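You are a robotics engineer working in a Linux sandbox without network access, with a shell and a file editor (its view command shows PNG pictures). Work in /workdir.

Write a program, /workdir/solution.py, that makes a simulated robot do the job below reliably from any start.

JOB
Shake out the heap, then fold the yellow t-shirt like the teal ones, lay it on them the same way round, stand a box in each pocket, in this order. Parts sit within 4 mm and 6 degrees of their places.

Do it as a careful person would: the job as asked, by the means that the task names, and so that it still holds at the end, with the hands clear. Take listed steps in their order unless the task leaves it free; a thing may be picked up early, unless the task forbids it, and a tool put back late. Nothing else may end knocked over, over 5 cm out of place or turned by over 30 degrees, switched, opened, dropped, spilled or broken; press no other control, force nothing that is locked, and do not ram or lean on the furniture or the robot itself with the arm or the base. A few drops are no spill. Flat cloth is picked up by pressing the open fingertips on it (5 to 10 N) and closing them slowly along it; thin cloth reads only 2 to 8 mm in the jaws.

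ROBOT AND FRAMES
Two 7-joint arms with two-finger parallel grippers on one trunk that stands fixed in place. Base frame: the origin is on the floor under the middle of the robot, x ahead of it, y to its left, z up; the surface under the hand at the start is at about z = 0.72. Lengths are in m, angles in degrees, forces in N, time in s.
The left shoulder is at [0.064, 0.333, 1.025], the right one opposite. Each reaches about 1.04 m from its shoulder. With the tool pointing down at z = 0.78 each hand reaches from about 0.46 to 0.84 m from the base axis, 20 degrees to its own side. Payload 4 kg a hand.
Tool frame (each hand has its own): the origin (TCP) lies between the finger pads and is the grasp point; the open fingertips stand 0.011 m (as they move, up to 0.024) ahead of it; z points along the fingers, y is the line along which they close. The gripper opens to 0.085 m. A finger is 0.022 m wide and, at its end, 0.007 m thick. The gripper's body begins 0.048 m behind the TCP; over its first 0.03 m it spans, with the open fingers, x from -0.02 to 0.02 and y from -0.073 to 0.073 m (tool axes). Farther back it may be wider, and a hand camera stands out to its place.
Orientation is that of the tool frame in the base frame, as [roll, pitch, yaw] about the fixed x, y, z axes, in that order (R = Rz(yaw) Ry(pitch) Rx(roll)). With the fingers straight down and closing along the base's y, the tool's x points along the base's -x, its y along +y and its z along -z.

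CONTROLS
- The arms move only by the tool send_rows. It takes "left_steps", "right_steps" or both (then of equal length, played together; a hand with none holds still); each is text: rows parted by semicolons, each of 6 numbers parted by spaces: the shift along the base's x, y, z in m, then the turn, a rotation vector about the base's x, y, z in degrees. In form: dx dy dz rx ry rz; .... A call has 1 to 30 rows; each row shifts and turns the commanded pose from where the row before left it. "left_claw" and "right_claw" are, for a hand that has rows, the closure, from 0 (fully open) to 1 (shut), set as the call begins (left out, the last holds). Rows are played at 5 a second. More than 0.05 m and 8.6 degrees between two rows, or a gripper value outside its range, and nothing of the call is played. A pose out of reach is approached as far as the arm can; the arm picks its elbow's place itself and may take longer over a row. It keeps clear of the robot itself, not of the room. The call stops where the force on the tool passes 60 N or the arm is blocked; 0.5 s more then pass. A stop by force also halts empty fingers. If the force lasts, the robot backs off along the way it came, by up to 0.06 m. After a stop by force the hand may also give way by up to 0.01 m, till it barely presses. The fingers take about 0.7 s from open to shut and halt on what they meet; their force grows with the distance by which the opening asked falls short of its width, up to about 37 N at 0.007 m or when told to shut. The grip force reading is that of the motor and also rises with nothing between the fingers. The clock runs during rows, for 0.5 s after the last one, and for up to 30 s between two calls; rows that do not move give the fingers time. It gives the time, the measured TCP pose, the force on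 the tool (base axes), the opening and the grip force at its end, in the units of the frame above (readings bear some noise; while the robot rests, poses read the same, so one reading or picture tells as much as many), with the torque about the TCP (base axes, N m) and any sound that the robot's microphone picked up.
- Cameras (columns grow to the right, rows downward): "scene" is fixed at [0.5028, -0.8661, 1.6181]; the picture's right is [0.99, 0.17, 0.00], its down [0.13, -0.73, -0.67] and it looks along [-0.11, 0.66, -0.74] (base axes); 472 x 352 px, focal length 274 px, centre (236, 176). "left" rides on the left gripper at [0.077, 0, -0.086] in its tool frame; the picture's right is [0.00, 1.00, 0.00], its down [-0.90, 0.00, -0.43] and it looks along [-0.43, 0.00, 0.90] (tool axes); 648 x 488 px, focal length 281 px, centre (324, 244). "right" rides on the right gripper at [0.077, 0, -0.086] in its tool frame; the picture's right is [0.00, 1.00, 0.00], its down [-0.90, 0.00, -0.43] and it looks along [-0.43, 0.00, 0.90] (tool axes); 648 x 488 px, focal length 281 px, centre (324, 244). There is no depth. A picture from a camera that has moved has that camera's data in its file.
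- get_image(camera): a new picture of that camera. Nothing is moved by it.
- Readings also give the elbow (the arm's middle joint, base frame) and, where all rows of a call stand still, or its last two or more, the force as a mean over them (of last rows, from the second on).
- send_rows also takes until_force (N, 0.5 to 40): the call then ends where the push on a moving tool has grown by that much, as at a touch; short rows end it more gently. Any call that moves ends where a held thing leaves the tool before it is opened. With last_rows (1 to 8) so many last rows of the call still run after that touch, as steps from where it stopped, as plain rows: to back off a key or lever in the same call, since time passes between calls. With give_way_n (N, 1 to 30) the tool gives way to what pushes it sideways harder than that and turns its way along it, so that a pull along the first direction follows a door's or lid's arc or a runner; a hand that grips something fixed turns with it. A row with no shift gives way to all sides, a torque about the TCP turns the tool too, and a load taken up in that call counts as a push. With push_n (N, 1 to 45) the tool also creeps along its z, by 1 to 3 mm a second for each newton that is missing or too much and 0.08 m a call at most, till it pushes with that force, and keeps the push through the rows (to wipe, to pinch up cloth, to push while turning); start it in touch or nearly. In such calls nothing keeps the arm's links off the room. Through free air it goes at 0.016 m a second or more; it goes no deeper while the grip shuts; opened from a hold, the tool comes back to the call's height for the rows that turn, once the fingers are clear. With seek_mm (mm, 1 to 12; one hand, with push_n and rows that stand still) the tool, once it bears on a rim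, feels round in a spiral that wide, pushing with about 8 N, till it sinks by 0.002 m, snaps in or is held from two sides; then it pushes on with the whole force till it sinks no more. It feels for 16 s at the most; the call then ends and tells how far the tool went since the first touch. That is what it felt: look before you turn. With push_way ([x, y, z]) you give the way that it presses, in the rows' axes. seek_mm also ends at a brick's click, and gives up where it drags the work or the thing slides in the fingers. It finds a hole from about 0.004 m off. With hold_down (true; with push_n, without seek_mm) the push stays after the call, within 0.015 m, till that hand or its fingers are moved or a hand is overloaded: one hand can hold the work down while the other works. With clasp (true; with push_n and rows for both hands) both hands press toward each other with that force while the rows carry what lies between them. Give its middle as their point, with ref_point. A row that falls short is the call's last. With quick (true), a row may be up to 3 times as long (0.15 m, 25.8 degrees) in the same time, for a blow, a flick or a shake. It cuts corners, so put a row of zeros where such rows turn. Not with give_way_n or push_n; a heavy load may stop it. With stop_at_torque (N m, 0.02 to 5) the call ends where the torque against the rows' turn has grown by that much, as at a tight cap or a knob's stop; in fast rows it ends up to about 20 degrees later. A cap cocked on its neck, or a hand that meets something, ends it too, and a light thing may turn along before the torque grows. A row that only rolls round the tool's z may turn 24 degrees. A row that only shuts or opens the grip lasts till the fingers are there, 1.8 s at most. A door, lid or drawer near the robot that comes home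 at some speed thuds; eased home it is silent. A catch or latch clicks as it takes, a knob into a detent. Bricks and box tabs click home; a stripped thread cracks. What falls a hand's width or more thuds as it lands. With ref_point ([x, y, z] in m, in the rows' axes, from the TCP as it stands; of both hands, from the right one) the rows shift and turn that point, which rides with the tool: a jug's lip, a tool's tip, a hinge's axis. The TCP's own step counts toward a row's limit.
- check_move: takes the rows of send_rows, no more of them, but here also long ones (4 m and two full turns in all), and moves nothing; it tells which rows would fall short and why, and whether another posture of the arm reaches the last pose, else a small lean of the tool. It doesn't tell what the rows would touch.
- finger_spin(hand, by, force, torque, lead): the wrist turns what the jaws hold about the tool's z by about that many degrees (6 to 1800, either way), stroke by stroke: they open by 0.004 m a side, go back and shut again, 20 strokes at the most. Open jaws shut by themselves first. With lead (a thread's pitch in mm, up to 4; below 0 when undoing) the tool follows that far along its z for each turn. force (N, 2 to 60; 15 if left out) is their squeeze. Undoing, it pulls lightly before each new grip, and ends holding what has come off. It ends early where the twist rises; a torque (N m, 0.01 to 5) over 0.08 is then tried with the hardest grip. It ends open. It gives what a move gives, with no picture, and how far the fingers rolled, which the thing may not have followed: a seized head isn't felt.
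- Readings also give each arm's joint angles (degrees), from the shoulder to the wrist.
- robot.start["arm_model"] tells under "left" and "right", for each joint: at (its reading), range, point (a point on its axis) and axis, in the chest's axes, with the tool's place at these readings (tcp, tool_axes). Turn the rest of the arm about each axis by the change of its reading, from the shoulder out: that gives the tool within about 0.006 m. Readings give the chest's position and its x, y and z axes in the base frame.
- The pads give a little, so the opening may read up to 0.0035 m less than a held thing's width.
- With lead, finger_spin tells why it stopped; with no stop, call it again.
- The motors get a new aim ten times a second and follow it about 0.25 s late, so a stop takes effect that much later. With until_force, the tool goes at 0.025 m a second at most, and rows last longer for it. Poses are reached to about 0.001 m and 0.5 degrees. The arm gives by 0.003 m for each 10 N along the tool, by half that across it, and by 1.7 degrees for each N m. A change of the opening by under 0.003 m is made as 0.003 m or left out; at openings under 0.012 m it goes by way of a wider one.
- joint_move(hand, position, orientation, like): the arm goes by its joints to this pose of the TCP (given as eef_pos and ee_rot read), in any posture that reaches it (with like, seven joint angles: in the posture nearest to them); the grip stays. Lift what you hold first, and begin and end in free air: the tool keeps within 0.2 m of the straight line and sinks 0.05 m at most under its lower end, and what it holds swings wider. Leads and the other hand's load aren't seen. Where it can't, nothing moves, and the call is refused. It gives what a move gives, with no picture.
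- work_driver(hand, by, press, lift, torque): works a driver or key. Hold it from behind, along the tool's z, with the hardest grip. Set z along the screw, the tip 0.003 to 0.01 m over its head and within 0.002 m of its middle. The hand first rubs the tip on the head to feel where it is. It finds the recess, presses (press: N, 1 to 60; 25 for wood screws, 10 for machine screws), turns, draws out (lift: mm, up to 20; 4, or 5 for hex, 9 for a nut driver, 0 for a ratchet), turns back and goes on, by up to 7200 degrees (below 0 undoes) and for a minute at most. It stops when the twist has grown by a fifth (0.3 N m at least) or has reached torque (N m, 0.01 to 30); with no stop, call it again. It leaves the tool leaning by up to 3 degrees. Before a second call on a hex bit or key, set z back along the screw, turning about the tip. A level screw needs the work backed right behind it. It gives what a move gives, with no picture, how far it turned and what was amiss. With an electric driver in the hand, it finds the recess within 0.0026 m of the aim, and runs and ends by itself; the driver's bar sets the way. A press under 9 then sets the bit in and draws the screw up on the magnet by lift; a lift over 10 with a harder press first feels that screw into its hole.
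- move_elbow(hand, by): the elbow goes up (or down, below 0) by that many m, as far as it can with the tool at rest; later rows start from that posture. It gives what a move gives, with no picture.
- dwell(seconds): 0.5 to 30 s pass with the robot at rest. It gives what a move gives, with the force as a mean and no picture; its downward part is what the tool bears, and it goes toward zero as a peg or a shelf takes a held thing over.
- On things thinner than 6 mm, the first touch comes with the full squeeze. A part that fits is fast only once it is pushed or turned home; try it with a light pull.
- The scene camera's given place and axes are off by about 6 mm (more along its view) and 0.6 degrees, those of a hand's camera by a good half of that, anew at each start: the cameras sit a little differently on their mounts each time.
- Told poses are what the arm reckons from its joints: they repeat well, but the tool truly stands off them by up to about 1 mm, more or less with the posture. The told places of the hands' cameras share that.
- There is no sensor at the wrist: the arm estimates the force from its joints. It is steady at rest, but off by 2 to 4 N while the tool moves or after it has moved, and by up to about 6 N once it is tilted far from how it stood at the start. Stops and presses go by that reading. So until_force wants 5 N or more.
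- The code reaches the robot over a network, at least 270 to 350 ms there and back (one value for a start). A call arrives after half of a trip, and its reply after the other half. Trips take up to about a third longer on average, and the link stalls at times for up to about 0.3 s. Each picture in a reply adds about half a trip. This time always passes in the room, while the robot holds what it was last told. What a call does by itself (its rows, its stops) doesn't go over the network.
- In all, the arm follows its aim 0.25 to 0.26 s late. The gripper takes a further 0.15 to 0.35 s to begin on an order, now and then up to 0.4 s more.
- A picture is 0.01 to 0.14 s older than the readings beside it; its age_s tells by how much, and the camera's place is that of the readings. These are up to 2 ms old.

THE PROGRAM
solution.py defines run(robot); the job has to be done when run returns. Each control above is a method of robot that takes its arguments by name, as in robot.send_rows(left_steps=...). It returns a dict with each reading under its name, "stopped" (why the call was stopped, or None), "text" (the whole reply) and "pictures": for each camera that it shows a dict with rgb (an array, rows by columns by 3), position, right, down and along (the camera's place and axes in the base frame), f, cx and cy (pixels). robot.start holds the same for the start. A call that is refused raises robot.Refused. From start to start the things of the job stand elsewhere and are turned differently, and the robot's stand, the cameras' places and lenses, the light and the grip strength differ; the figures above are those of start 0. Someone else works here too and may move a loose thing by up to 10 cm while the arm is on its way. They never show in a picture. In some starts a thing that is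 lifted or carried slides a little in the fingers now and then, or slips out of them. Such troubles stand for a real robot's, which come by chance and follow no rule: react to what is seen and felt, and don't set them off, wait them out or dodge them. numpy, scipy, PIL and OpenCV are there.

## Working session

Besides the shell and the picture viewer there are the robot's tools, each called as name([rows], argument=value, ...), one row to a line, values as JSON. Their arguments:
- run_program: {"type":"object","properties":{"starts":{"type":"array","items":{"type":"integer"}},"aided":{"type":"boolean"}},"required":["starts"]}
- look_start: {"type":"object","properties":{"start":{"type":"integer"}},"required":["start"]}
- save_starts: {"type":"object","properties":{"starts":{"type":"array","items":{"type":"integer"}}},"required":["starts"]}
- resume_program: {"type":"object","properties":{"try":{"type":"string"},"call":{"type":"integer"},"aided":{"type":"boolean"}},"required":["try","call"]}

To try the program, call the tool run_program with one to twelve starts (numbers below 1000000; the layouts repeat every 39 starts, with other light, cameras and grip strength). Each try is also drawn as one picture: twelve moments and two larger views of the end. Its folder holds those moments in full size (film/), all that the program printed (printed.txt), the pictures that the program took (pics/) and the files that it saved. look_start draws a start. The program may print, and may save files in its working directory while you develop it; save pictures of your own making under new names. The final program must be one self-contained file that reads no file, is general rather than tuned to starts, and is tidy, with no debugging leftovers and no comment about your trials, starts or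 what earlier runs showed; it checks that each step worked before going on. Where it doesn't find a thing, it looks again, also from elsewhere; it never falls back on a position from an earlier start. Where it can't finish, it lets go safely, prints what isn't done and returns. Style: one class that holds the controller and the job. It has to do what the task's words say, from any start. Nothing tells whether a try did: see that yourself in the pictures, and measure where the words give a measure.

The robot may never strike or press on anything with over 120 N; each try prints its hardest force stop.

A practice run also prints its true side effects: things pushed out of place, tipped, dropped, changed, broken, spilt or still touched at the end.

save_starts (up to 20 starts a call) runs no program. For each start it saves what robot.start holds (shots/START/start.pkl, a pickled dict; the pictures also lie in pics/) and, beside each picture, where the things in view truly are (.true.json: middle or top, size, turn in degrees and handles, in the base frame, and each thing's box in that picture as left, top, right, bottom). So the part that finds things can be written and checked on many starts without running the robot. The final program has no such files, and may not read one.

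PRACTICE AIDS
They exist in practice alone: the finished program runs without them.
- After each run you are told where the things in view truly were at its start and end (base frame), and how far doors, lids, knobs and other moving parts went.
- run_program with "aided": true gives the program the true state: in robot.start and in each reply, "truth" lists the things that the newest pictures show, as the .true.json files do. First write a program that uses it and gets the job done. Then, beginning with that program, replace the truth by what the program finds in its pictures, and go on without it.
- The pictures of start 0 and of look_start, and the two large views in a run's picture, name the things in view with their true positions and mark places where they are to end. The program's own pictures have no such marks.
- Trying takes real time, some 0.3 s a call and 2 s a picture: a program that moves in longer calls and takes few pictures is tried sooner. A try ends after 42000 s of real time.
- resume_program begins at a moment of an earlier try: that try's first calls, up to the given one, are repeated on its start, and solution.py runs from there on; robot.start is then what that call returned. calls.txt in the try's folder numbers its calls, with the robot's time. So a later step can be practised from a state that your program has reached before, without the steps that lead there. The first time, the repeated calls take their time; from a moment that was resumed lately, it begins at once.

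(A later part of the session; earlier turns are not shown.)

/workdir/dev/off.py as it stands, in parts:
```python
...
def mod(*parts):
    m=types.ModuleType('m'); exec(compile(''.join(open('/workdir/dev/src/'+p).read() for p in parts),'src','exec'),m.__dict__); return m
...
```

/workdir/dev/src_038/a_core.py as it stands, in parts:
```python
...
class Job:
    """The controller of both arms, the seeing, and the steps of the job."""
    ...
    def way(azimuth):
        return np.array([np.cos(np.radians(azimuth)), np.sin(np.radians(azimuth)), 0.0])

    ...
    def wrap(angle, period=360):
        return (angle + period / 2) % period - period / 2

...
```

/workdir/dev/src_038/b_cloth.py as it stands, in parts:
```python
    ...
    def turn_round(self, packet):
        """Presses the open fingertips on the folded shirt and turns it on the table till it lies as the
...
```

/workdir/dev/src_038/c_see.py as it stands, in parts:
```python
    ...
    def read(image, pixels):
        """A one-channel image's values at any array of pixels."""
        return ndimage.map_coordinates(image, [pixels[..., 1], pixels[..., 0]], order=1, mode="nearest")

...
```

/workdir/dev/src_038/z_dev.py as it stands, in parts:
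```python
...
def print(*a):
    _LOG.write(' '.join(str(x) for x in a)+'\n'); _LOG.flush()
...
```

View /workdir/dev/a.png

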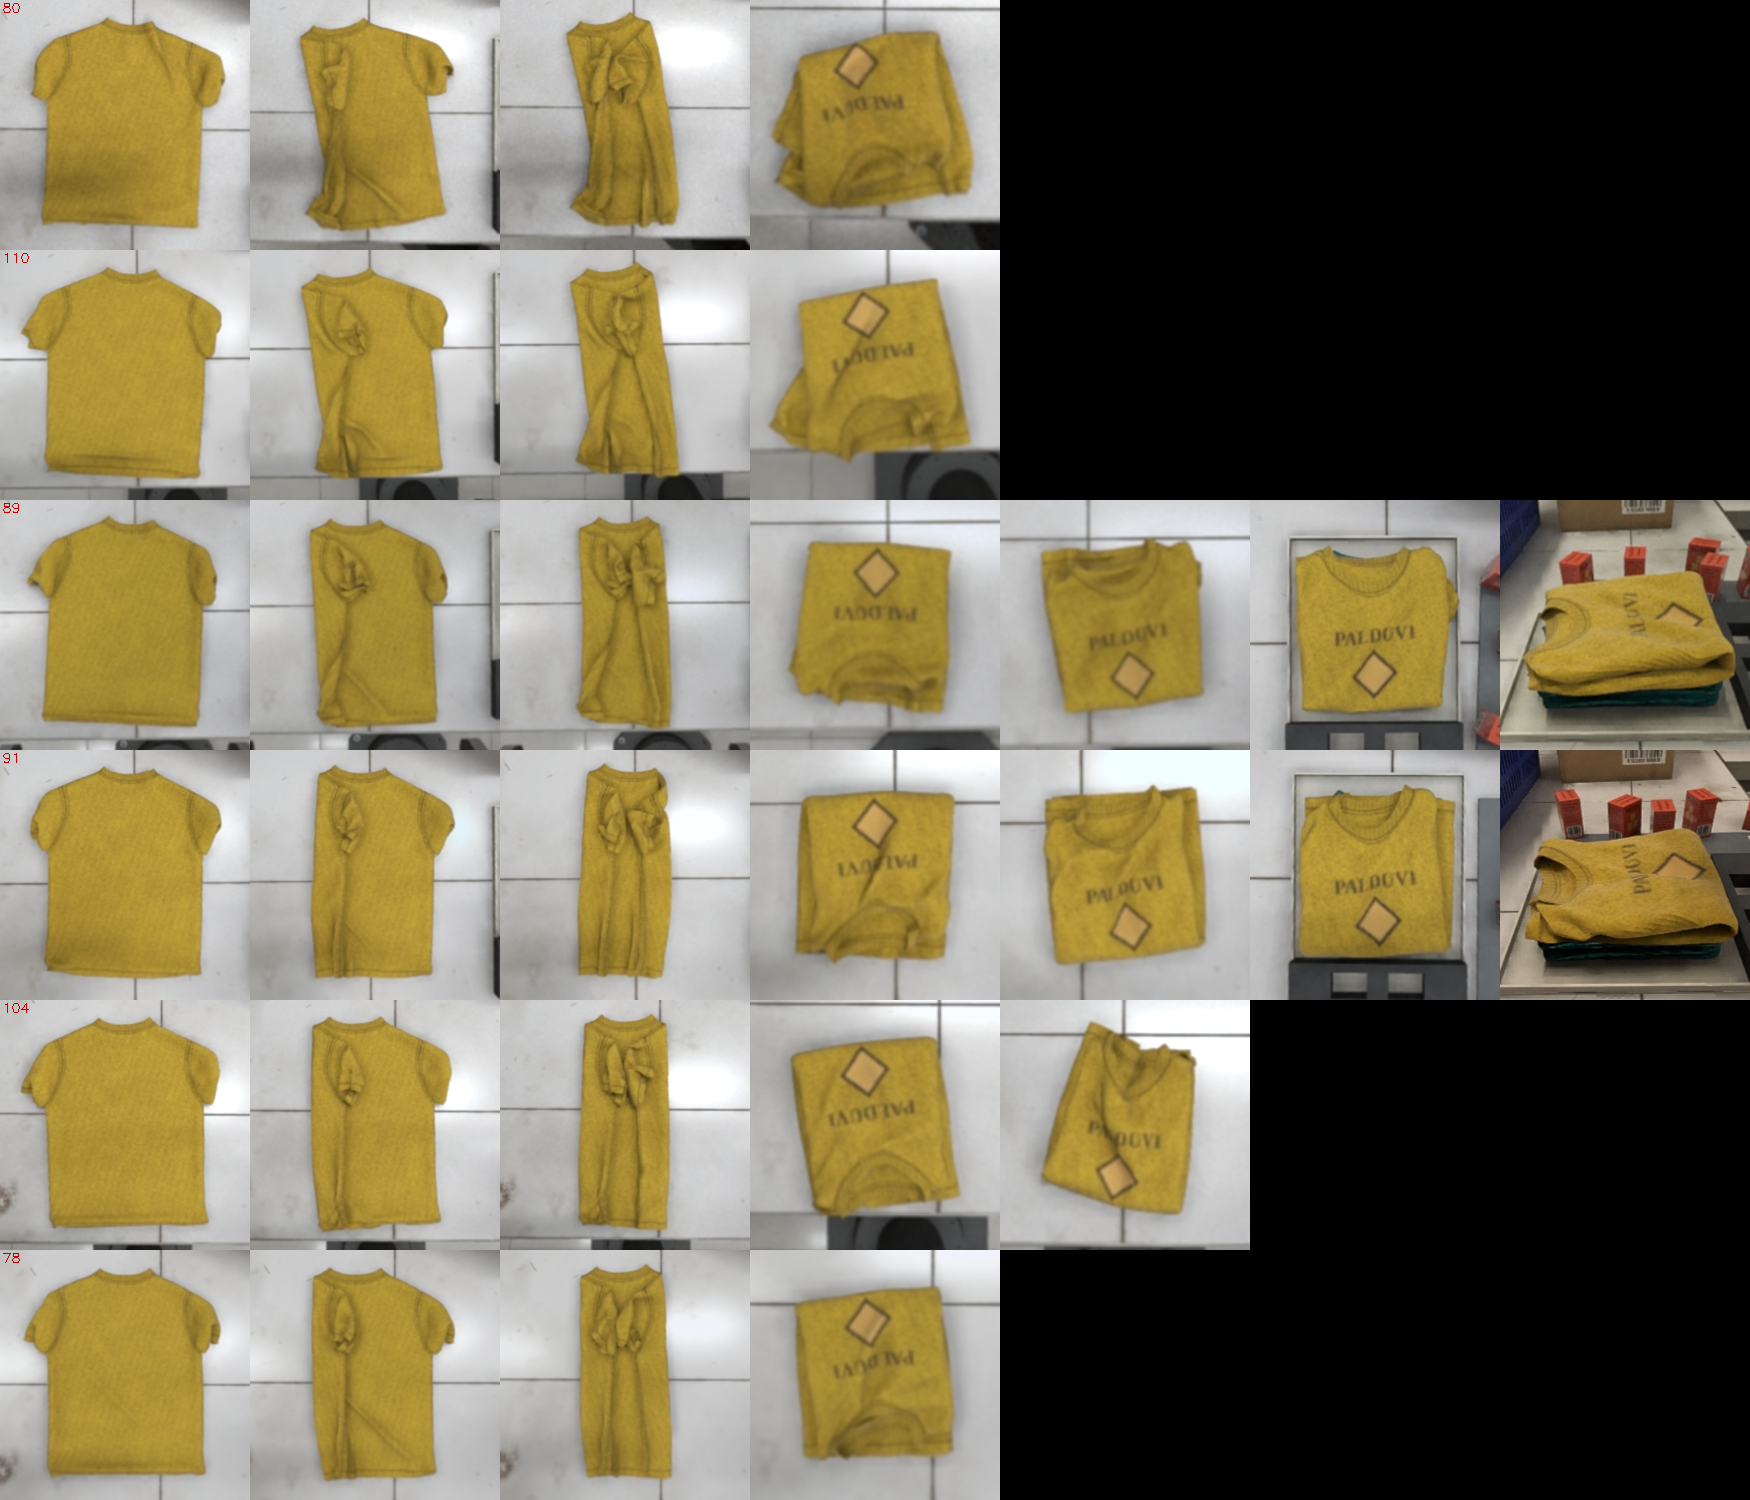

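```bash
cd /workdir/runs; for s in 80 110 89 91 104 78 84 87 90 94 99 102; do echo "== $s"; grep -m1 " pile " 038_start$s/log.txt | cut -c1-70; awk '/flat lack/{f=1;n=0} f&&/ press /{n++; if(n<=2)print} /packet/{exit}' 038_start$s/log.txt | tail -2 | sed 's/gap [0-9.]* //g; s/F\[[^]]*\] //g' | cut -c1-170; done
```

```text
== 80
#4 t=17 pile [ 0.513 -0.085  0.766] 0.5 0.210 0.188
#63 t=179 press | l [628, 486, 746, 177, 0, -9] j[-23, 26, 1, 36] | r [336, 459, 747, -122, 0, -33] j[6, 9, -24, 29]
#73 t=216 press | l [315, 162, 745, -171, 0, 0] j[0, 2, -44, 10] | r [593, 144, 748, -171, 0, -3] j[-8, 10, -37, 69]
== 110
#4 t=17 pile [ 0.609 -0.183  0.766] 1.0 0.211 0.180
#63 t=176 press | l [649, 420, 746, 177, 0, 0] j[-2, 2, 11, 50] | r [384, 369, 748, -138, 0, -27] j[15, 0, -30, 33]
#73 t=213 press | l [376, 72, 745, -173, 0, 0] j[2, -3, -43, 25] | r [676, 61, 747, -173, 0, -6] j[-5, 8, -30, 66]
== 89
#4 t=17 pile [ 0.659 -0.228  0.766] 0.0 0.214 0.179
#63 t=183 press | l [708, 356, 747, 177, 0, 0] j[4, -5, 8, 61] | r [442, 321, 747, -153, 0, -30] j[9, 22, -58, 32]
#73 t=215 press | l [433, 24, 746, -177, 0, -3] j[13, -14, -31, 31] | r [733, 14, 747, -177, 0, -12] j[-27, 35, -38, 63]
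== 91
#4 t=17 pile [ 0.52  -0.236  0.766] 0.0 0.213 0.180
#64 t=186 press | l [634, 347, 747, 178, 0, 0] j[10, -11, 12, 48] | r [342, 320, 746, 178, -3, 3] j[13, -18, -60, 70]
#74 t=214 press | l [329, 40, 745, 178, 0, 0] j[6, -11, -35, 23] | r [628, -8, 745, 134, 0, 0] j[-3, 3, -77, 60]
== 104
#4 t=17 pile [ 0.561 -0.376  0.766] 0.4 0.214 0.176
#63 t=173 press | l [600, 269, 747, -179, 0, 0] j[12, -14, 3, 44] | r [347, 212, 745, -179, 0, 0] j[28, -29, -42, 57]
#73 t=203 press | l [341, -76, 746, -178, 0, 0] j[14, -18, -42, 37] | r [648, -94, 745, -178, 0, -3] j[-15, 17, -30, 52]
== 78
#4 t=17 pile [ 0.517 -0.327  0.766] 0.5 0.215 0.176
#65 t=193 press | l [607, 316, 746, -179, 0, 0] j[18, -20, 13, 45] | r [340, 268, 745, -179, 0, 0] j[21, -21, -54, 64]
#75 t=222 press | l [339, -20, 746, -177, 0, 0] j[12, -16, -39, 30] | r [614, -55, 749, -162, 0, -3] j[-16, 19, -21, 50]
== 84
#4 t=16 pile [ 0.463 -0.376  0.766] 1.1 0.215 0.177
#64 t=184 press | l [575, 252, 746, -179, 0, 0] j[2, -3, -8, 39] | r [274, 204, 746, -178, 0, 0] j[-3, 3, -68, 47]
#75 t=214 press | l [287, -80, 745, -177, 0, 0] j[9, -12, -53, 33] | r [582, -97, 746, -161, 0, 0] j[-18, 20, -20, 48]
== 87
#4 t=17 pile [ 0.52  -0.276  0.766] 0.0 0.212 0.176
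#233 t=687 press | l [646, 323, 745, 178, 0, -3] j[-4, 4, -1, 44] | r [349, 307, 746, 177, 0, 3] j[-16, 13, -71, 75]
#244 t=717 press | l [329, 19, 746, 178, 0, 0] j[4, -7, -40, 25] | r [597, -27, 748, 178, 0, 0] j[-15, 16, -41, 55]
== 90
#4 t=18 pile [ 0.566 -0.228  0.766] 1.2 0.213 0.180
#63 t=185 press | l [662, 350, 745, 180, 0, 0] j[-20, 22, -12, 54] | r [362, 314, 747, 180, -3, 3] j[-2, -3, -62, 71]
#73 t=212 press | l [350, 34, 746, -179, 0, 0] j[-6, 9, -55, 26] | r [651, 8, 745, -179, 0, 0] j[-25, 26, -40, 68]
== 94
#4 t=17 pile [ 0.618 -0.33   0.766] 1.1 0.217 0.178
#63 t=175 press | l [696, 304, 748, 178, 0, -3] j[5, -5, 3, 52] | r [411, 280, 745, 177, 0, 0] j[8, -8, -60, 74]
#73 t=204 press | l [386, 5, 746, 179, 0, 0] j[12, -15, -31, 33] | r [695, -43, 745, 179, 0, 0] j[-20, 21, -33, 72]
== 99
#4 t=15 pile [ 0.517 -0.581  0.766] 1.1 0.215 0.179
#63 t=181 press | l [601, 82, 746, 179, 0, 0] j[-5, 6, -27, 50] | r [347, 31, 745, 179, 0, 0] j[18, -23, -32, 34]
#73 t=214 press | l [330, -249, 746, 180, 0, 0] j[-2, 2, -65, 58] | r [627, -294, 745, -166, 0, 0] j[-37, 40, -17, 54]
== 102
#4 t=16 pile [ 0.613 -0.381  0.766] 0.8 0.214 0.176
#63 t=178 press | l [666, 255, 748, 178, 0, 0] j[4, -5, -2, 53] | r [401, 225, 746, 178, 0, 0] j[13, -14, -53, 61]
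#73 t=212 press | l [391, -71, 746, -179, 0, 0] j[11, -13, -41, 40] | r [702, -98, 747, -179, 0, -3] j[-24, 26, -31, 64]
```

```bash
cd /workdir/dev; cat t10.py | head -60; cat src/x6.py; cat off.py
```

```text
# offline air run with arm-arm clearance and shoulder angle per call
from fake import *
import builtins
xf=sys.argv[2] if len(sys.argv)>2 else 'x6.py'; lim=float(sys.argv[3]) if len(sys.argv)>3 else .16
src=''.join(open('/workdir/dev/src/'+p).read() for p in ('a_core.py','b_cloth.py','c_see.py','d_boxes.py','z_dev.py',xf)).replace("_LOG=open('log.txt','w')","_LOG=open('/tmp/log.txt','w')")
def chain(m,h,p,R):
    S=m.SHOULDER[h]; W=p-m.WRIST*R[:,2]; a=W-S; d=np.linalg.norm(a); o=a/d; up=m.Z-o*o[2]; up/=np.linalg.norm(up); d=min(d,.735)
    f=(m.UPPER_ARM**2-m.FOREARM**2+d*d)/2/d; E=S+o*f+up*np.sqrt(max(m.UPPER_ARM**2-f*f,0))
    hz=o*[1,1,0]; hz/=np.linalg.norm(hz)
    return np.vstack([np.linspace(S,E,12),np.linspace(E,W,12),np.linspace(W,p-.06*R[:,2],12)]),np.degrees(np.arctan2((E-S)@hz,(E-S)[2]))
class F2(Fake):
    def send_rows(s,**a):
        T={}
        for h in('left','right'):
            R=Rot.from_euler('xyz',s.o[h+'_ee_rot'],degrees=True); p=np.array(s.o[h+'_eef_pos']); T[h]=[]
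            n=len((a.get('left_steps') or a['right_steps']).split(';'))
            rows=np.array([[float(v) for v in r.split()] for r in a[h+'_steps'].split(';')]) if h+'_steps' in a else np.zeros((n,6))
            if 'until_force' in a: rows=rows[:2]
            for r in rows: p=p+r[:3]; R=Rot.from_rotvec(r[3:],degrees=True)*R; T[h].append(chain(s.m,h,p,R.as_matrix()))
        D=[np.linalg.norm(l[0][:,None]-r[0][None],axis=-1) for l,r in zip(T['left'],T['right'])]; k=int(np.argmin([d.min() for d in D])); i,j=np.unravel_index(D[k].argmin(),D[k].shape)
        import inspect; fn=[f.function for f in inspect.stack() if f.filename=='src' and f.function not in('send','move','go','f','<lambda>','step','run','<dictcomp>')]
        j2={h:min(t[1] for t in T[h]) for h in T if h+'_steps' in a}
        if D[k].min()<lim: s.cl.append('%s %s row %d/%d clear %.3f L%s R%s'%(s.tag,'/'.join(fn[::-1]),k+1,len(D),D[k].min(),'ufh'[i//12],'ufh'[j//12]))
        for h in j2:
            if j2[h]<8: s.j2.append((s.tag,fn[0] if fn else '',h[0],int(j2[h])))
        return Fake.send_rows(s,**a)
for s in map(int,sys.argv[1].split(',')):
    m=types.ModuleType('m'); exec(compile(src,'src','exec'),m.__dict__); r=F2(s); r.m=m; r.cl=[]; r.j2=[]; r.J=m.Job(r); t=tray(s)
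    def fp(J,*a): J.collar=m.X; J.pile=np.array([t[0]+.052,t[1],m.PILE_TOP])
    m.Job.find_pile=fp; m.Job.find_block=lambda J,p,near,yaw:np.r_[t[0]-.163,t[1],.746,-90]; m.Job.fit_edges=lambda J,p,s,m,sp,r:(sp*0,1); m.Job.picture=lambda J,c:0; m.Job.see_shirt=lambda J:0; m.Dev.note=lambda *a:0; m.Job.stand=lambda J,ps:J.move({h:[p] for h,p in ps.items()},dict.fromkeys(ps,.085))
    def pr(*a):
        if a[0]=='--': r.tag=a[1]
        elif a[0]!='real': print(*a)
    m.print=pr; m.run(r); d={}
    for b in r.bad: d.setdefault(b[:2],[]).append(b[2:])
    print(s,t[:2],*[(k,len(v),v[len(v)//2]) for k,v in d.items()],*r.cl,sep='\n   '); print('   j2',len(r.j2),sorted(r.j2,key=lambda q:q[-1])[:4])
def shape(J,poly,o,up):
    ac=np.cross(Z,up); P=np.array([o+u*ac+v*up for u,v in poly]); out=J.resampled(np.vstack([np.linspace(a,b,60) for a,b in zip(P,np.roll(P,-1,0))]),0.002)
    return SimpleNamespace(outline=out,points=out,centre=out.mean(0),area=abs(cv2.contourArea(np.float32(poly)))),SimpleNamespace(origin=o,up=up,across=ac,ends=[o+0.16*ac,o-0.16*ac])
def run(robot):
    J=Dev(Spy(robot)); J.robot.cloth=False; print('real',time.time())
    J.v=dict(half=(.013,.018,.045,.003,.012),lay=(.015,30,.005,.05,.02)); J.find_badge=lambda *a:[0,-.075]
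    J.survey(); J.calibrate_cameras(); J.see_shirt(); J.note('views')
    J.holds=lambda h:J.gap(h)<.02; J.print_share=lambda *a:1; J.profile=lambda *a:0; J.stretch=lambda:0; J.find_pile=lambda *a:0
    T=[(-.158,0),(.158,0),(.158,.26),(.18,.26),(.2,.33),(.131,.386),(.051,.426),(0,.415),(-.051,.426),(-.131,.386),(-.2,.33),(-.18,.26),(-.158,.26)]
    o=np.array([J.near+.02,J.area[1],.72]); S=lambda poly,o=o:shape(J,poly,o,X)
    flat,f=S(T); one,_=S([(min(u,.093),v) for u,v in T]); two,_=S([(np.clip(u,-.085,.093),v) for u,v in T])
    box=[(-.095,0),(.095,0),(.095,.215),(-.095,.215)]
    look=lambda:J.stand({'left':J.view_pose('left',J.area,.58),'right':J.parked('right')})
    Q=[]; J.see_shirt=lambda *a:(look(),Q[0])[1]
    tip=lambda p,a:SimpleNamespace(place=np.array(p),inward=J.way(a))
    def step(tag,fn,*q):
        Q[:]=q; print('--',tag)
        try: fn()
        except J.Failed as e: print('FAILED',tag,e); J.let_go()
        look()
    look()
    step('hem',lambda:J.lay_by_hem(f))
    step('side1',lambda:J.fold_side(flat,f,1),one); step('side-1',lambda:J.fold_side(one,f,-1),two)
    step('half',lambda:J.fold_half(two,f),S(box)[0])
    step('spin',lambda:J.turn_round(J.rectangle(S(box)[0],-X)),0)
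    step('lay',lambda:J.lay_on_pile(S(box,np.array([J.near+.02,np.clip(0,J.pile[1]+.33,J.area[1]),.72]))[0]))
    J.stand({'left':J.parked('left')})
    step('drag pile',lambda:J.hang_and_drag(tip(J.pile+[-.11,.09,0],-45)))
    step('drag sleeve',lambda:J.hang_and_drag(tip(o+[.33,-.2,0],100)))
    step('drag near',lambda:J.hang_and_drag(tip(o+[0,-.1,0],20)))
    step('diag',lambda:J.lay_by_ends(S([(-.12,-.0),(.25,.2),(-.25,.25)])[0],-X))
    o2=o+.035*X; T[4]=(.24,.32); T[-3]=(-.24,.32); flat,f=S(T,o2); one=S([(min(u,.093),v) for u,v in T],o2)[0]; two=S([(np.clip(u,-.085,.093),v) for u,v in T],o2)[0]
    step('far side1',lambda:J.fold_side(flat,f,1),one); step('far side-1',lambda:J.fold_side(one,f,-1),two)
    step('far half',lambda:J.fold_half(two,f),S(box,o2)[0])
    J.note('end'); print('real',time.time())
import sys,types,json,glob,cv2,numpy as np
from types import SimpleNamespace as NS
def mod(*parts):
    m=types.ModuleType('m'); exec(compile(''.join(open('/workdir/dev/src/'+p).read() for p in parts),'src','exec'),m.__dict__); return m
def pic(J,f):
    p=NS(**json.load(open(f[:-4]+'.json'))); p.rgb=cv2.imread(f)[:,:,::-1].copy(); return J.balanced(p)
def things(s): return json.load(open(f'/workdir/shots/{s%39}/pics/000_scene.true.json'))['things']
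def tray(s): return np.array([t for t in things(s) if t['name']=='prize tray'][0]['centre'])
def canvas(J,p,c,half=0.3,res=0.002):
    pts,col=J.top_view(p,np.array(c,float),half,res); im=np.clip(col*200,0,255).astype('u1')[::-1,::-1,::-1].copy(); n=im.shape[0]
    return im,lambda q:(int(round(n-1-(q[1]-c[1]+half)/res)),int(round(n-1-(q[0]-c[0]+half)/res)))
def grid(ims,k):
    z=ims[0]*0; ims=ims+[z]*(-len(ims)%k); cv2.imwrite('/workdir/dev/a.png',np.vstack([np.hstack(ims[i:i+k]) for i in range(0,len(ims),k)]))
def shots(run):
    """call number -> picture file"""
    d=f'/workdir/runs/{run}'; fs=[f for f in sorted(glob.glob(d+'/pics/*.png'),key=lambda f:int(f.split('/')[-1].split('_')[0])) if not f.split('/')[-1].startswith('000')]
    ns=[int(l.split()[0]) for l in open(d+'/calls.txt') if 'get_image' in l]
    return dict(zip(ns[-len(fs):],fs))
```

```bash
cd /workdir/runs; for d in 038_start* 033_start*; do grep -B1 -A8 " spin " $d/log.txt | grep -E " spin | packet |badge|smooth|square|size|collar|turn" | sed 's/^#[0-9]* t=[0-9]* //; s/packet \[[^]]*\]/P/' | tr '\n' ' ' | cut -c1-290 | sed "s/^/$d /"; echo; done
```

```text
038_start102 P 179 L=0.209 W=0.183 filled=0.95 u=0.000 d=0.040 room=0.004 out=0.008 spin [-1.5, 0.4, 7.7]   #95 pic left open 0.27 top 0.755 mid [0.485, -0.002, 0.732] size [0.182 0.204] neck [0.587, 0.006, 0.73] badge 0.77 P 5 L=0.210 W=0.188 filled=0.94 u=0.002 d=0.041 room=0.004 out=0.009   #97 pic 

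038_start104 P -170 L=0.207 W=0.183 filled=0.97 u=-0.002 d=0.037 room=0.005 out=0.004 spin [-0.8, 1.3, 10.9]   #95 pic left open 0.24 top 0.763 mid [0.433, 0.0, 0.734] size [0.201 0.18 ] neck [0.523, -0.012, 0.738] badge 0.52 P -16 L=0.207 W=0.178 filled=0.88 u=-0.001 d=0.032 room=0.007 out=0.014 the f


038_start78 P -175 L=0.209 W=0.188 filled=0.95 u=-0.003 d=0.038 room=-0.001 out=0.005 spin [1.4, 2.1, 11.9]   #97 pic left open 0.25 top 0.766 mid [0.424, 0.011, 0.734] size [0.208 0.174] neck [0.5, -0.01, 0.747] badge 0.38 the shirt's front does not lie smooth on top   #100 pic left open 0.25 top 0.7


038_start84 P -171 L=0.218 W=0.186 filled=0.93 u=-0.004 d=0.054 room=-0.006 out=0.011 spin [-1.6, -2.0, 10.3]   #102 pic left open 0.26 top 0.762 mid [0.37, 0.0, 0.733] size [0.174 0.186] neck [0.47, -0.003, 0.722] badge 0.58 P -1 L=0.215 W=0.180 filled=0.93 u=-0.003 d=0.051 room=-0.004 out=0.006   #1

038_start87 P 176 L=0.206 W=0.185 filled=0.95 u=0.004 d=0.035 room=-0.004 out=0.008 spin [-0.9, -1.5, 9.8]   #268 pic left open 0.27 top 0.759 mid [0.426, 0.055, 0.733] size [0.182 0.196] neck [0.52, 0.054, 0.733] badge 0.66 P 6 L=0.203 W=0.187 filled=0.95 u=0.005 d=0.033 room=-0.000 out=0.004   #270 

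038_start89 P 173 L=0.205 W=0.195 filled=0.92 u=-0.004 d=0.038 room=-0.002 out=0.006 spin [-0.9, -0.1, 4.3]   #95 pic left open 0.27 top 0.761 mid [0.533, 0.103, 0.734] size [0.186 0.202] neck [0.623, 0.117, 0.732] badge 0.76 P 6 L=0.206 W=0.196 filled=0.91 u=0.001 d=0.038 room=0.003 out=0.008   #97 p

038_start90 P 180 L=0.212 W=0.186 filled=0.96 u=-0.001 d=0.031 room=0.016 out=0.004 spin [0.4, -2.2, 9.6]   #97 pic left open 0.27 top 0.754 mid [0.438, 0.1, 0.733] size [0.179 0.21 ] neck [0.529, 0.104, 0.73] badge 0.75 P 3 L=0.210 W=0.188 filled=0.97 u=-0.005 d=0.025 room=0.019 out=0.003   #99 pic r

038_start91 P 179 L=0.210 W=0.191 filled=0.95 u=-0.002 d=0.040 room=0.001 out=0.005 spin [0.5, -0.9, 8.0]   #97 pic left open 0.29 top 0.756 mid [0.426, 0.095, 0.733] size [0.193 0.204] neck [0.525, 0.105, 0.726] badge 0.68 P 5 L=0.208 W=0.194 filled=0.97 u=0.001 d=0.036 room=0.006 out=0.004   #99 pic

038_start94 P 180 L=0.210 W=0.186 filled=0.94 u=0.003 d=0.045 room=-0.002 out=0.010 spin [-2.1, 0.9, 4.4]   #95 pic left open 0.27 top 0.756 mid [0.492, 0.0, 0.732] size [0.199 0.2  ] neck [0.595, 0.007, 0.728] badge 0.78 P 2 L=0.214 W=0.191 filled=0.92 u=0.000 d=0.045 room=-0.005 out=0.014   #97 pic 

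038_start99 P 177 L=0.208 W=0.190 filled=0.96 u=-0.006 d=0.029 room=0.011 out=0.003 spin [0.3, -0.5, 3.2]   #95 pic left open 0.28 top 0.757 mid [0.426, -0.13, 0.732] size [0.183 0.207] neck [0.526, -0.119, 0.727] badge 0.77 P 8 L=0.208 W=0.192 filled=0.95 u=-0.007 d=0.036 room=0.004 out=0.007   #97 p

033_start11 P -180 L=0.211 W=0.198 filled=0.95 u=-0.011 d=0.029 room=0.014 spin [0.4, -0.2, 5.6]   #95 pic left open 0.28 top 0.764 mid [0.531, 0.101, 0.733] size [0.185 0.203] neck [0.627, 0.097, 0.73] badge 0.77 P 3 L=0.211 W=0.200 filled=0.94 u=-0.011 d=0.030 room=0.012   #97 pic right open 0.28 to


033_start13 P -173 L=0.203 W=0.200 filled=0.93 u=-0.019 d=0.033 room=0.005 spin [1.4, 1.2, 9.8]   #97 pic left open 0.28 top 0.757 mid [0.421, 0.085, 0.733] size [0.201 0.171] neck [0.518, 0.072, 0.736] badge 0.76 P -4 L=0.207 W=0.200 filled=0.93 u=-0.020 d=0.030 room=0.012   #99 pic right open 0.28 t

033_start16 P 169 L=0.208 W=0.191 filled=0.95 u=-0.012 d=0.038 room=0.001 spin [-1.1, -0.9, 4.9]   #99 pic left open 0.27 top 0.759 mid [0.491, -0.001, 0.733] size [0.188 0.2  ] neck [0.59, -0.004, 0.726] badge 0.68 P 6 L=0.206 W=0.188 filled=0.96 u=-0.006 d=0.036 room=0.003   #101 pic right open 0.27


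033_start21 P -178 L=0.210 W=0.181 filled=0.96 u=-0.006 d=0.025 room=0.017 spin [0.1, -2.2, 7.3]   #95 pic left open 0.25 top 0.759 mid [0.416, -0.122, 0.734] size [0.17  0.202] neck [0.511, -0.136, 0.74] badge 0.77 P -2 L=0.206 W=0.181 filled=0.96 u=-0.008 d=0.033 room=0.007   #97 pic right open 0.25

033_start26 P -175 L=0.208 W=0.188 filled=0.96 u=-0.008 d=0.030 room=0.008 spin [-0.4, 0.4, 8.3]   #95 pic left open 0.26 top 0.762 mid [0.439, 0.004, 0.733] size [0.201 0.182] neck [0.537, -0.011, 0.735] badge 0.76 P -8 L=0.212 W=0.182 filled=0.95 u=-0.010 d=0.032 room=0.008   #97 pic right open 0.26

033_start27 P -180 L=0.218 W=0.180 filled=0.94 u=-0.003 d=0.034 room=0.002 spin [-2.2, -0.1, 7.7]   #100 pic left open 0.27 top 0.755 mid [0.433, 0.053, 0.733] size [0.187 0.21 ] neck [0.53, 0.05, 0.73] badge 0.76 P 1 L=0.212 W=0.190 filled=0.93 u=-0.006 d=0.031 room=0.007   #102 pic right open 0.27 t

033_start31 P 173 L=0.213 W=0.192 filled=0.96 u=-0.011 d=0.025 room=0.021 spin [-0.5, 0.8, 9.9]   #101 pic left open 0.29 top 0.756 mid [0.371, -0.006, 0.733] size [0.184 0.215] neck [0.46, -0.001, 0.73] badge 0.58 P 2 L=0.213 W=0.196 filled=0.94 u=-0.014 d=0.022 room=0.024   #103 pic right open 0.29 

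033_start5 P -180 L=0.211 W=0.186 filled=0.96 u=-0.006 d=0.029 room=0.008 spin [0.5, -0.7, 8.1]   #96 pic left open 0.27 top 0.754 mid [0.491, 0.055, 0.732] size [0.191 0.214] neck [0.585, 0.058, 0.726] badge 0.71 P 4 L=0.211 W=0.188 filled=0.95 u=-0.006 d=0.029 room=0.008   #98 pic right open 0.27 t

033_start7 P 176 L=0.215 W=0.189 filled=0.94 u=0.000 d=0.045 room=-0.005 spin [0.9, -1.0, 9.3]   #99 pic left open 0.26 top 0.754 mid [0.418, -0.001, 0.733] size [0.171 0.197] neck [0.514, 0.004, 0.726] badge 0.71 P 3 L=0.202 W=0.189 filled=0.96 u=0.001 d=0.039 room=-0.004   #101 pic right open 0.26 

033_start9 P 179 L=0.219 W=0.194 filled=0.92 u=-0.013 d=0.024 room=0.023 spin [0.3, 0.9, 3.9]   #97 pic left open 0.29 top 0.767 mid [0.423, 0.046, 0.733] size [0.167 0.205] neck [0.514, 0.033, 0.729] badge 0.65 P 5 L=0.220 W=0.196 filled=0.92 u=-0.012 d=0.021 room=0.027   #99 pic right open 0.29 top
```

```bash
cd /workdir/dev; python3 fv.py 038 84,87,90,94,99,102 0 250
```

```text
(no output)
```

View /workdir/dev/a.png

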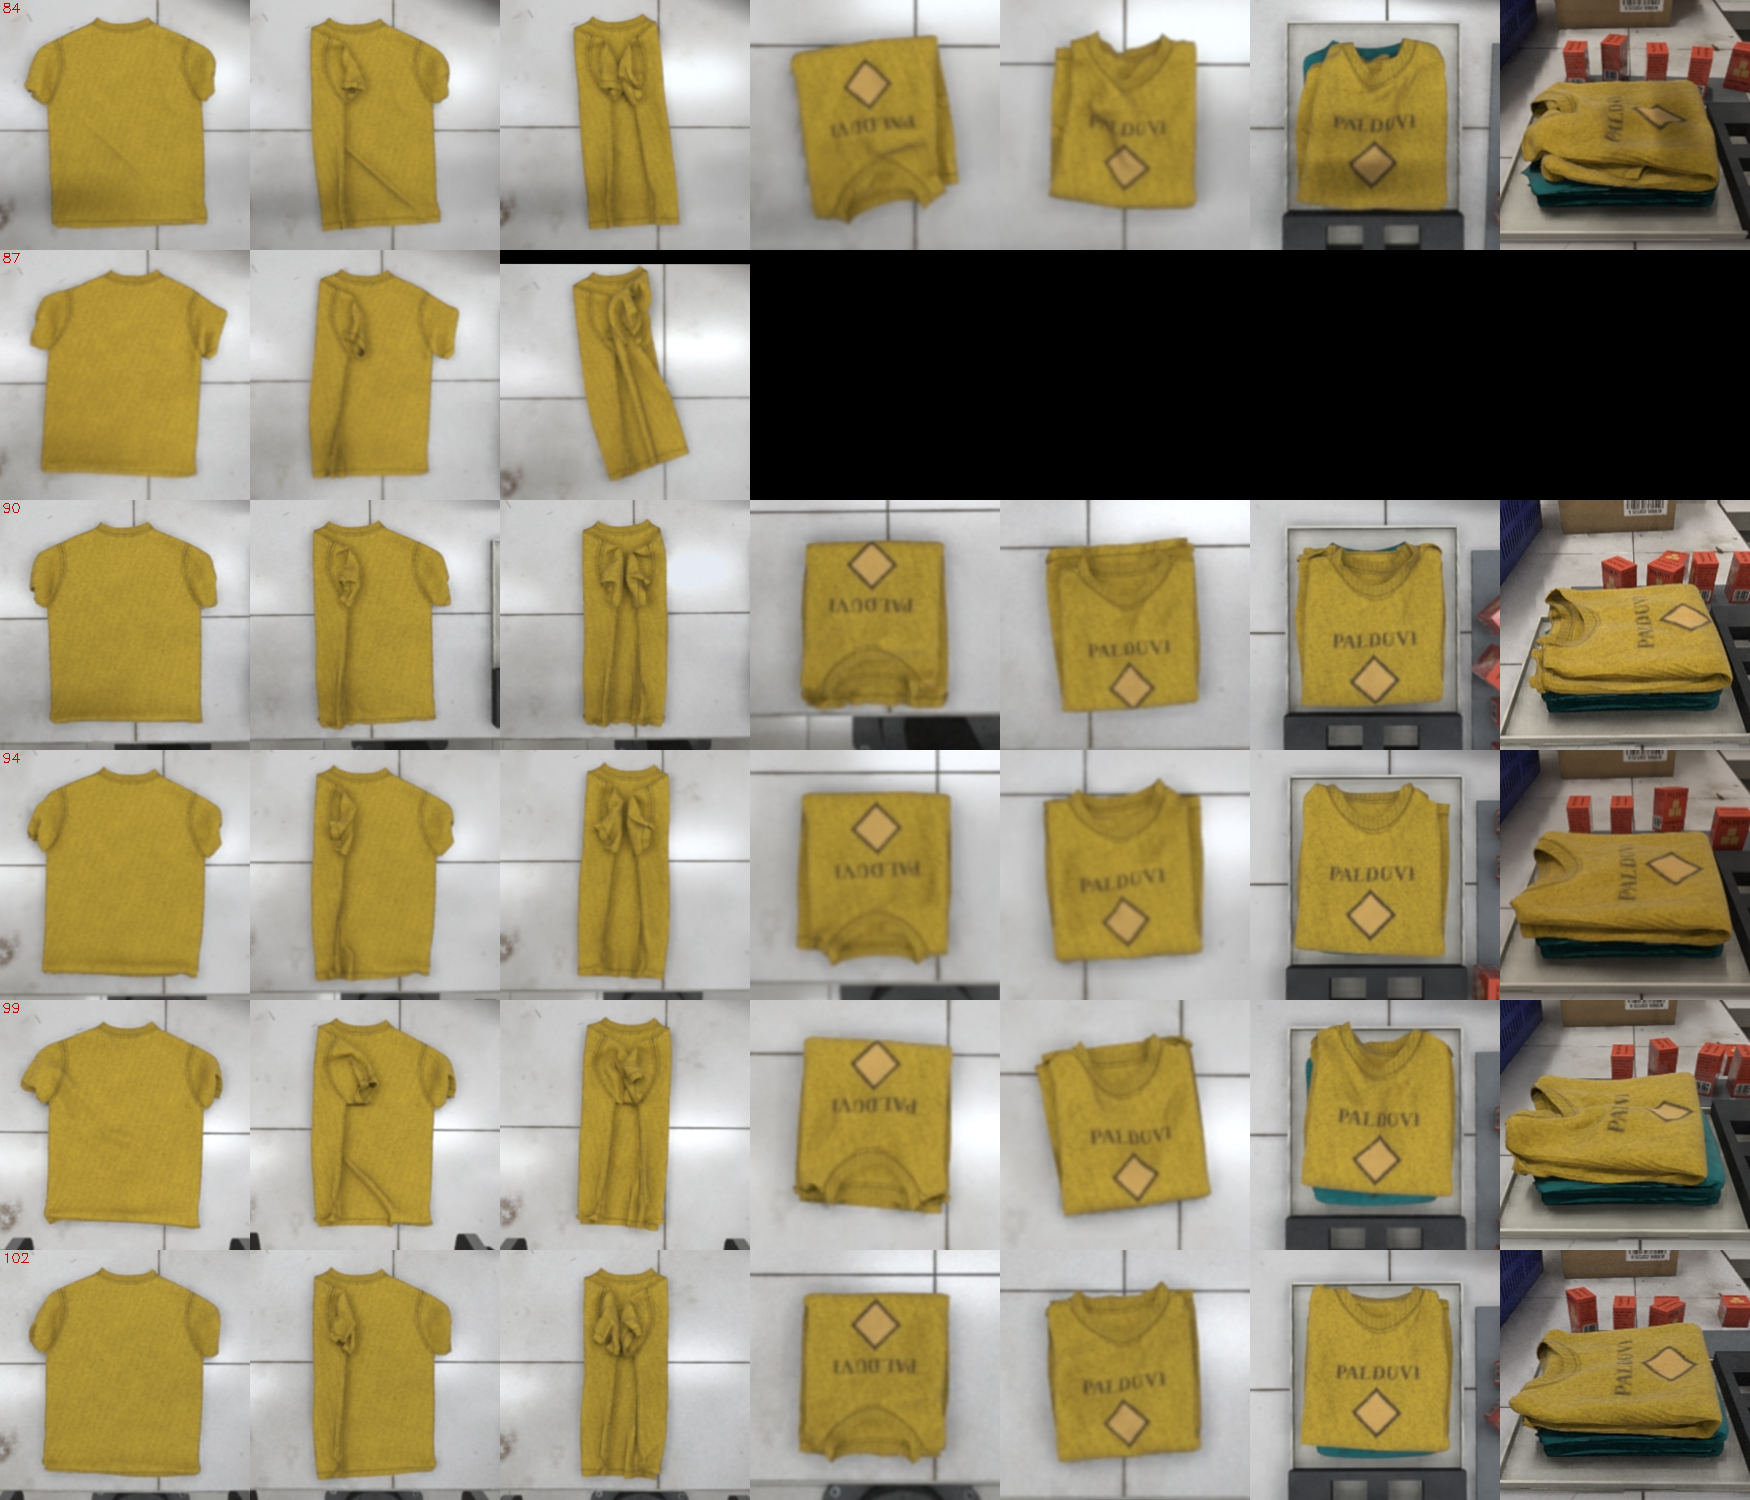

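```bash
cd /workdir/runs; awk '/flat lack/{f=1} f{print; n++} n>16{exit}' 038_start87/log.txt | cut -c1-230; cd ../dev; cat > t16.py <<'E'
from off import *
import re,glob
m=mod('a_core.py','b_cloth.py'); J=m.Job(NS(start={}))
for d in sorted(glob.glob('../runs/03[38]_start*')):
    L=open(d+'/log.txt').read().split('\n'); pile=np.array([float(x) for x in re.search(r'pile \[([^]]*)\]',[l for l in L if ' pile ' in l][0]).group(1).split()])
    J.pile=pile; J.collar=m.X; front=pile[0]-.255; J.near=float(np.clip(.31,front+.005,front+.04)); J.area=np.array([J.near+.22,np.clip(.15,pile[1]+.4,pile[1]+.45),.72])
    for i,l in enumerate(L):
        if ' spin ' in l:
            g=re.search(r'packet \[([^]]*)\] (-?\d+)',L[i-1]); o=np.array([float(x) for x in g.group(1).split()]); az=int(g.group(2)); out=[]
            J.stand=lambda p:0; J.parked=lambda h:0; J.note=lambda *a:0; J.now={'left_wrist_force':0,'right_wrist_force':0}; J.eased=lambda *a:0; J.see_shirt=lambda *a:0
            J.go=lambda w,**k:out.append(w); J.turn_round(NS(origin=o,up=J.way(az)))
            h=list(out[0])[0]; p0=out[0][h][1]; p1=out[1][h][-1]
            nx=[x for x in L[i:i+6] if 'badge' in x]
            print(d[8:],h[0],'az',az,'yaw %d->%d'%(p0[3],p1[3]),'line rel up %d'%J.wrap(p0[3]+90-az,180),'shift',((p1-p0)[:2]*1e3).round(),l.split()[-1],nx[0].split()[-1] if nx else '')
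E
python3 t16.py
```

```text
#63 t=178 flat lack=0.022 bent=0.012
#64 t=183 press | l [340, 293, 746, -92, 0, 0] F[0, -2, 8] gap 0.0355 j[-1, 6, -101, 7] | r [329, 18, 745, 88, 0, 0] F[0, -1, 5] gap 0.0352 j[21, -28, -119, 32]
#66 t=191 pinched | l [339, 292, 756, -92, 0, 0] F[1, -2, 0] gap 0.0032 j[-1, 5, -101, 9] | r [329, 17, 755, 88, 0, 0] F[0, 0, -1] gap 0.0036 j[22, -27, -120, 34]
#68 t=196 stretch | l [278, 300, 1214, -90, 18, 3] F[1, -5, 0] gap 0.0032 j[-1, -3, -93, 91] | r [283, -3, 1215, 90, -3, 12] F[-1, 2, -2] gap 0.0036 j[30, -7, -139, 92]
#70 t=201 hanging | l [278, 298, 1214, -90, 18, 3] F[0, -4, 1] gap 0.0032 j[-2, -3, -94, 91] | r [284, -1, 1215, 90, -3, 12] F[-1, 3, -1] gap 0.0036 j[27, -7, -140, 92]
  #75 pic left open 0.86 top 0.748 mid [0.517, 0.15, 0.726] size [0.339 0.362] neck [0.714, 0.147, 0.722]
#75 t=214 state ['drag', 'ends', 'hem', 'hem'] area=0.128 up=False neck=0.0047 miss=0.008 skew=0.04 cover=0.955 reach=-0.182 0.203
#75 t=214 flat lack=0.029 bent=0.009
#76 t=219 press | l [332, 282, 746, 134, 0, 0] F[0, 0, 10] gap 0.0355 j[-4, 16, 21, 6]
#78 t=226 pinched | l [332, 283, 755, 134, 0, 0] F[1, -2, 0] gap 0.0025 j[-5, 15, 21, 9]
  #85 pic left open 0.46 top 0.764 mid [0.53, 0.14, 0.735] size [0.431 0.027] neck [0.626, 0.05, 0.722]
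#85 t=246 state ['drag', 'ends', 'hem', 'hem', 'drag'] area=0.066 up=None 
#86 t=252 press | l [516, 373, 747, -98, 1, 0] F[0, 0, 9] gap 0.0352 j[1, -2, -75, 30] | r [454, -61, 745, 82, 0, 0] F[-1, -1, 4] gap 0.0348 j[18, -23, -112, 36]
#88 t=259 pinched | l [514, 373, 756, -98, 0, 0] F[0, -1, 1] gap 0.0040 j[1, -2, -75, 33] | r [454, -62, 755, 82, 0, 0] F[0, -2, -1] gap 0.0036 j[19, -23, -112, 37]
#90 t=265 stretch | l [285, 395, 1143, -90, 3, 0] F[0, -5, 1] gap 0.0040 j[8, 1, -76, 90] | r [284, -94, 1144, 90, 0, 0] F[1, 1, -1] gap 0.0036 j[22, -1, -136, 92]
#92 t=270 hanging | l [284, 391, 1143, -90, 3, 0] F[0, -2, 1] gap 0.0040 j[6, 1, -76, 90] | r [285, -92, 1144, 90, 0, 0] F[0, 0, -2] gap 0.0036 j[18, 0, -136, 92]
  #98 pic left open 0.53 top 0.76 mid [0.51, 0.165, 0.729] size [0.472 0.26 ] neck [0.427, 0.035, 0.722]
033_start11 l az -180 yaw 240->60 line rel up -30 shift [ 29. -56.] 5.6] 0.77
033_start13 l az -173 yaw 60->233 line rel up -37 shift [-10. -36.] 9.8] 0.76
033_start16 l az 169 yaw 225->56 line rel up -34 shift [  72. -106.] 4.9] 0.68
033_start21 r az -178 yaw 120->298 line rel up 28 shift [19. 23.] 7.3] 0.77
033_start26 l az -175 yaw 60->234 line rel up -35 shift [ 19. -49.] 8.3] 0.76
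033_start27 l az -180 yaw 240->60 line rel up -30 shift [ 26. -77.] 7.7] 0.76
033_start31 l az 173 yaw 225->52 line rel up -38 shift [ 18. -64.] 9.9] 0.58
033_start5 l az -180 yaw 240->60 line rel up -30 shift [ 18. -93.] 8.1] 0.71
033_start7 l az 176 yaw 225->49 line rel up -41 shift [104. -89.] 9.3] 0.71
033_start9 l az 179 yaw 240->61 line rel up -29 shift [ 30. -97.] 3.9] 0.65
038_start102 l az 179 yaw 239->61 line rel up -29 shift [ 24. -77.] 7.7] 0.77
038_start104 l az -170 yaw 60->230 line rel up -40 shift [ 44. -81.] 10.9] 0.52
038_start78 l az -175 yaw 60->235 line rel up -35 shift [  21. -121.] 11.9] 0.38
038_start84 l az -171 yaw 45->216 line rel up -54 shift [ 32. -50.] 10.3] 0.58
038_start87 l az 176 yaw 240->64 line rel up -26 shift [  30. -114.] 9.8] 0.66
038_start89 l az 173 yaw 240->67 line rel up -23 shift [ 22. -67.] 4.3] 0.76
038_start90 l az 180 yaw 240->60 line rel up -30 shift [ 42. -68.] 9.6] 0.75
038_start91 l az 179 yaw 240->61 line rel up -29 shift [ 27. -80.] 8.0] 0.68
038_start94 l az 180 yaw 240->60 line rel up -30 shift [  30. -129.] 4.4] 0.78
038_start99 r az 177 yaw 300->123 line rel up 33 shift [ 26. -22.] 3.2] 0.77
```

```bash
cd /workdir/runs; grep -n -E "flat lack| state |fold|straight|u\+" 038_start87/log.txt | cut -c1-200 | head -30; awk '/ u\+ /{f++} f>=1&&f<=3{print}' 038_start87/log.txt | head -14 | cut -c1-220
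```

```text
18:#28 t=74 state [] area=0.028 up=None 
22:#38 t=106 state ['drag'] area=0.054 up=None 
28:#51 t=143 state ['drag', 'ends'] area=0.105 up=False neck=0.0008 miss=0.009 skew=0.01 cover=0.786 reach=-0.248 0.235
34:#63 t=178 state ['drag', 'ends', 'hem'] area=0.129 up=False neck=0.0046 miss=0.001 skew=0.01 cover=0.975 reach=-0.179 0.203
35:#63 t=178 flat lack=0.022 bent=0.012
41:#75 t=214 state ['drag', 'ends', 'hem', 'hem'] area=0.128 up=False neck=0.0047 miss=0.008 skew=0.04 cover=0.955 reach=-0.182 0.203
42:#75 t=214 flat lack=0.029 bent=0.009
46:#85 t=246 state ['drag', 'ends', 'hem', 'hem', 'drag'] area=0.066 up=None 
52:#98 t=286 state ['drag', 'ends', 'hem', 'hem', 'drag', 'ends'] area=0.074 up=None 
58:#111 t=319 state ['drag', 'ends', 'hem', 'hem', 'drag', 'ends', 'ends'] area=0.078 up=False miss=0.011 skew=0.06 cover=0.564 reach=-0.222 0.221
64:#123 t=351 state ['drag', 'ends', 'hem', 'hem', 'drag', 'ends', 'ends', 'hem'] area=0.135 up=False neck=0.0015 miss=0.007 skew=0.02 cover=0.981 reach=-0.203 0.195
65:#123 t=351 flat lack=0.012 bent=-0.018
66:#123 t=351 v -0.008 0.426 u+ [158, 159, 160, 161, 161, 182, 199, 194, 164] u- [160, 156, 157, 156, 154, 154, 185, 195, 182]
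70:#133 t=382 v -0.015 0.418 u+ [81, 88, 93, 96, 95, 95, 94, 95, 96] u- [154, 151, 150, 148, 147, 145, 187, 190, 183]
75:#144 t=417 v 0.029 0.466 u+ [63, 80, 97, 111, 120, 128, 136, 144, 150, 120] u- [28, 101, 91, 73, 54, 30, 17, 8, 7, -1]
76:the side did not fold straight
78:#147 t=426 state [] area=0.066 up=None 
82:#157 t=459 state ['drag'] area=0.054 up=None 
88:#170 t=498 state ['drag', 'ends'] area=0.062 up=None 
94:#183 t=534 state ['drag', 'ends', 'ends'] area=0.071 up=None 
98:#193 t=566 state ['drag', 'ends', 'ends', 'drag'] area=0.055 up=None 
104:#206 t=604 state ['drag', 'ends', 'ends', 'drag', 'ends'] area=0.070 up=None 
110:#219 t=638 state ['drag', 'ends', 'ends', 'drag', 'ends', 'ends'] area=0.081 up=False miss=0.017 skew=0.02 cover=0.607 reach=-0.247 0.233
116:#231 t=676 state ['drag', 'ends', 'ends', 'drag', 'ends', 'ends', 'hem'] area=0.130 up=False neck=0.0012 miss=0.016 skew=0.02 cover=0.973 reach=-0.203 0.184
117:#231 t=676 flat lack=0.014 bent=-0.025
118:#231 t=676 v -0.006 0.419 u+ [157, 158, 158, 160, 160, 190, 189, 187, 148] u- [160, 156, 153, 152, 152, 150, 195, 190, 167]
123:#242 t=707 v -0.019 0.413 u+ [82, 91, 93, 95, 94, 92, 93, 94, 96] u- [157, 155, 149, 145, 143, 143, 189, 188, 169]
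127:#252 t=738 v -0.008 0.421 u+ [93, 97, 96, 95, 91, 88, 88, 89, 91] u- [74, 78, 81, 82, 82, 83, 81, 82, 81]
133:#261 t=768 v 0.002 0.206 u+ [84, 88, 86, 83] u- [94, 95, 97, 98]
#123 t=351 v -0.008 0.426 u+ [158, 159, 160, 161, 161, 182, 199, 194, 164] u- [160, 156, 157, 156, 154, 154, 185, 195, 182]
#125 t=362 press | l [645, 318, 745, 175, 0, -3] F[-1, -1, 5] gap 0.0352 j[-2, 2, 2, 43] | r [353, 306, 745, 175, 0, 0] F[0, -2, 2] gap 0.0355 j[-4, 4, -72, 72]
#127 t=370 pinched | l [644, 318, 756, 175, 0, -3] F[2, -2, 2] gap 0.0061 j[-2, 2, 2, 44] | r [353, 306, 756, 175, 0, 0] F[1, -1, 0] gap 0.0032 j[-4, 4, -72, 73]
  #133 pic left open 0.72 top 0.753 mid [0.525, 0.127, 0.725] size [0.414 0.242] neck [0.719, 0.137, 0.725]
#133 t=382 v -0.015 0.418 u+ [81, 88, 93, 96, 95, 95, 94, 95, 96] u- [154, 151, 150, 148, 147, 145, 187, 190, 183]
#135 t=393 press | l [322, 23, 745, 176, 0, 0] F[0, -2, 3] gap 0.0352 j[5, -9, -38, 24] | r [635, -40, 747, -123, 0, 0] F[-2, -2, 4] gap 0.0352 j[-49, 50, 5, 69]
#137 t=399 pinched | l [321, 22, 756, 176, 0, 0] F[1, -1, 1] gap 0.0029 j[6, -8, -38, 26] | r [635, -40, 756, -124, 0, 0] F[0, -3, -1] gap 0.0040 j[-51, 51, 4, 70]
reset right [-33.  25. -63.  80.  24.  84. -29.]
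  #144 pic left open 0.47 top 0.779 mid [0.569, 0.183, 0.73] size [0.14  0.415] neck [0.757, 0.199, 0.723]
#144 t=417 v 0.029 0.466 u+ [63, 80, 97, 111, 120, 128, 136, 144, 150, 120] u- [28, 101, 91, 73, 54, 30, 17, 8, 7, -1]
the side did not fold straight
  #147 pic left open 0.47 top 0.779 mid [0.569, 0.183, 0.73] size [0.14  0.415] neck [0.757, 0.199, 0.723]
#147 t=426 state [] area=0.066 up=None 
#148 t=430 press | l [351, 202, 747, 157, 0, 0] F[-1, 0, 13] gap 0.0355 j[-31, 60, -59, 23]
```

```bash
cd /workdir/dev; python3 st.py 038 80,89,104,78,110,84,99 4 9 215
```

```text
(no output)
```

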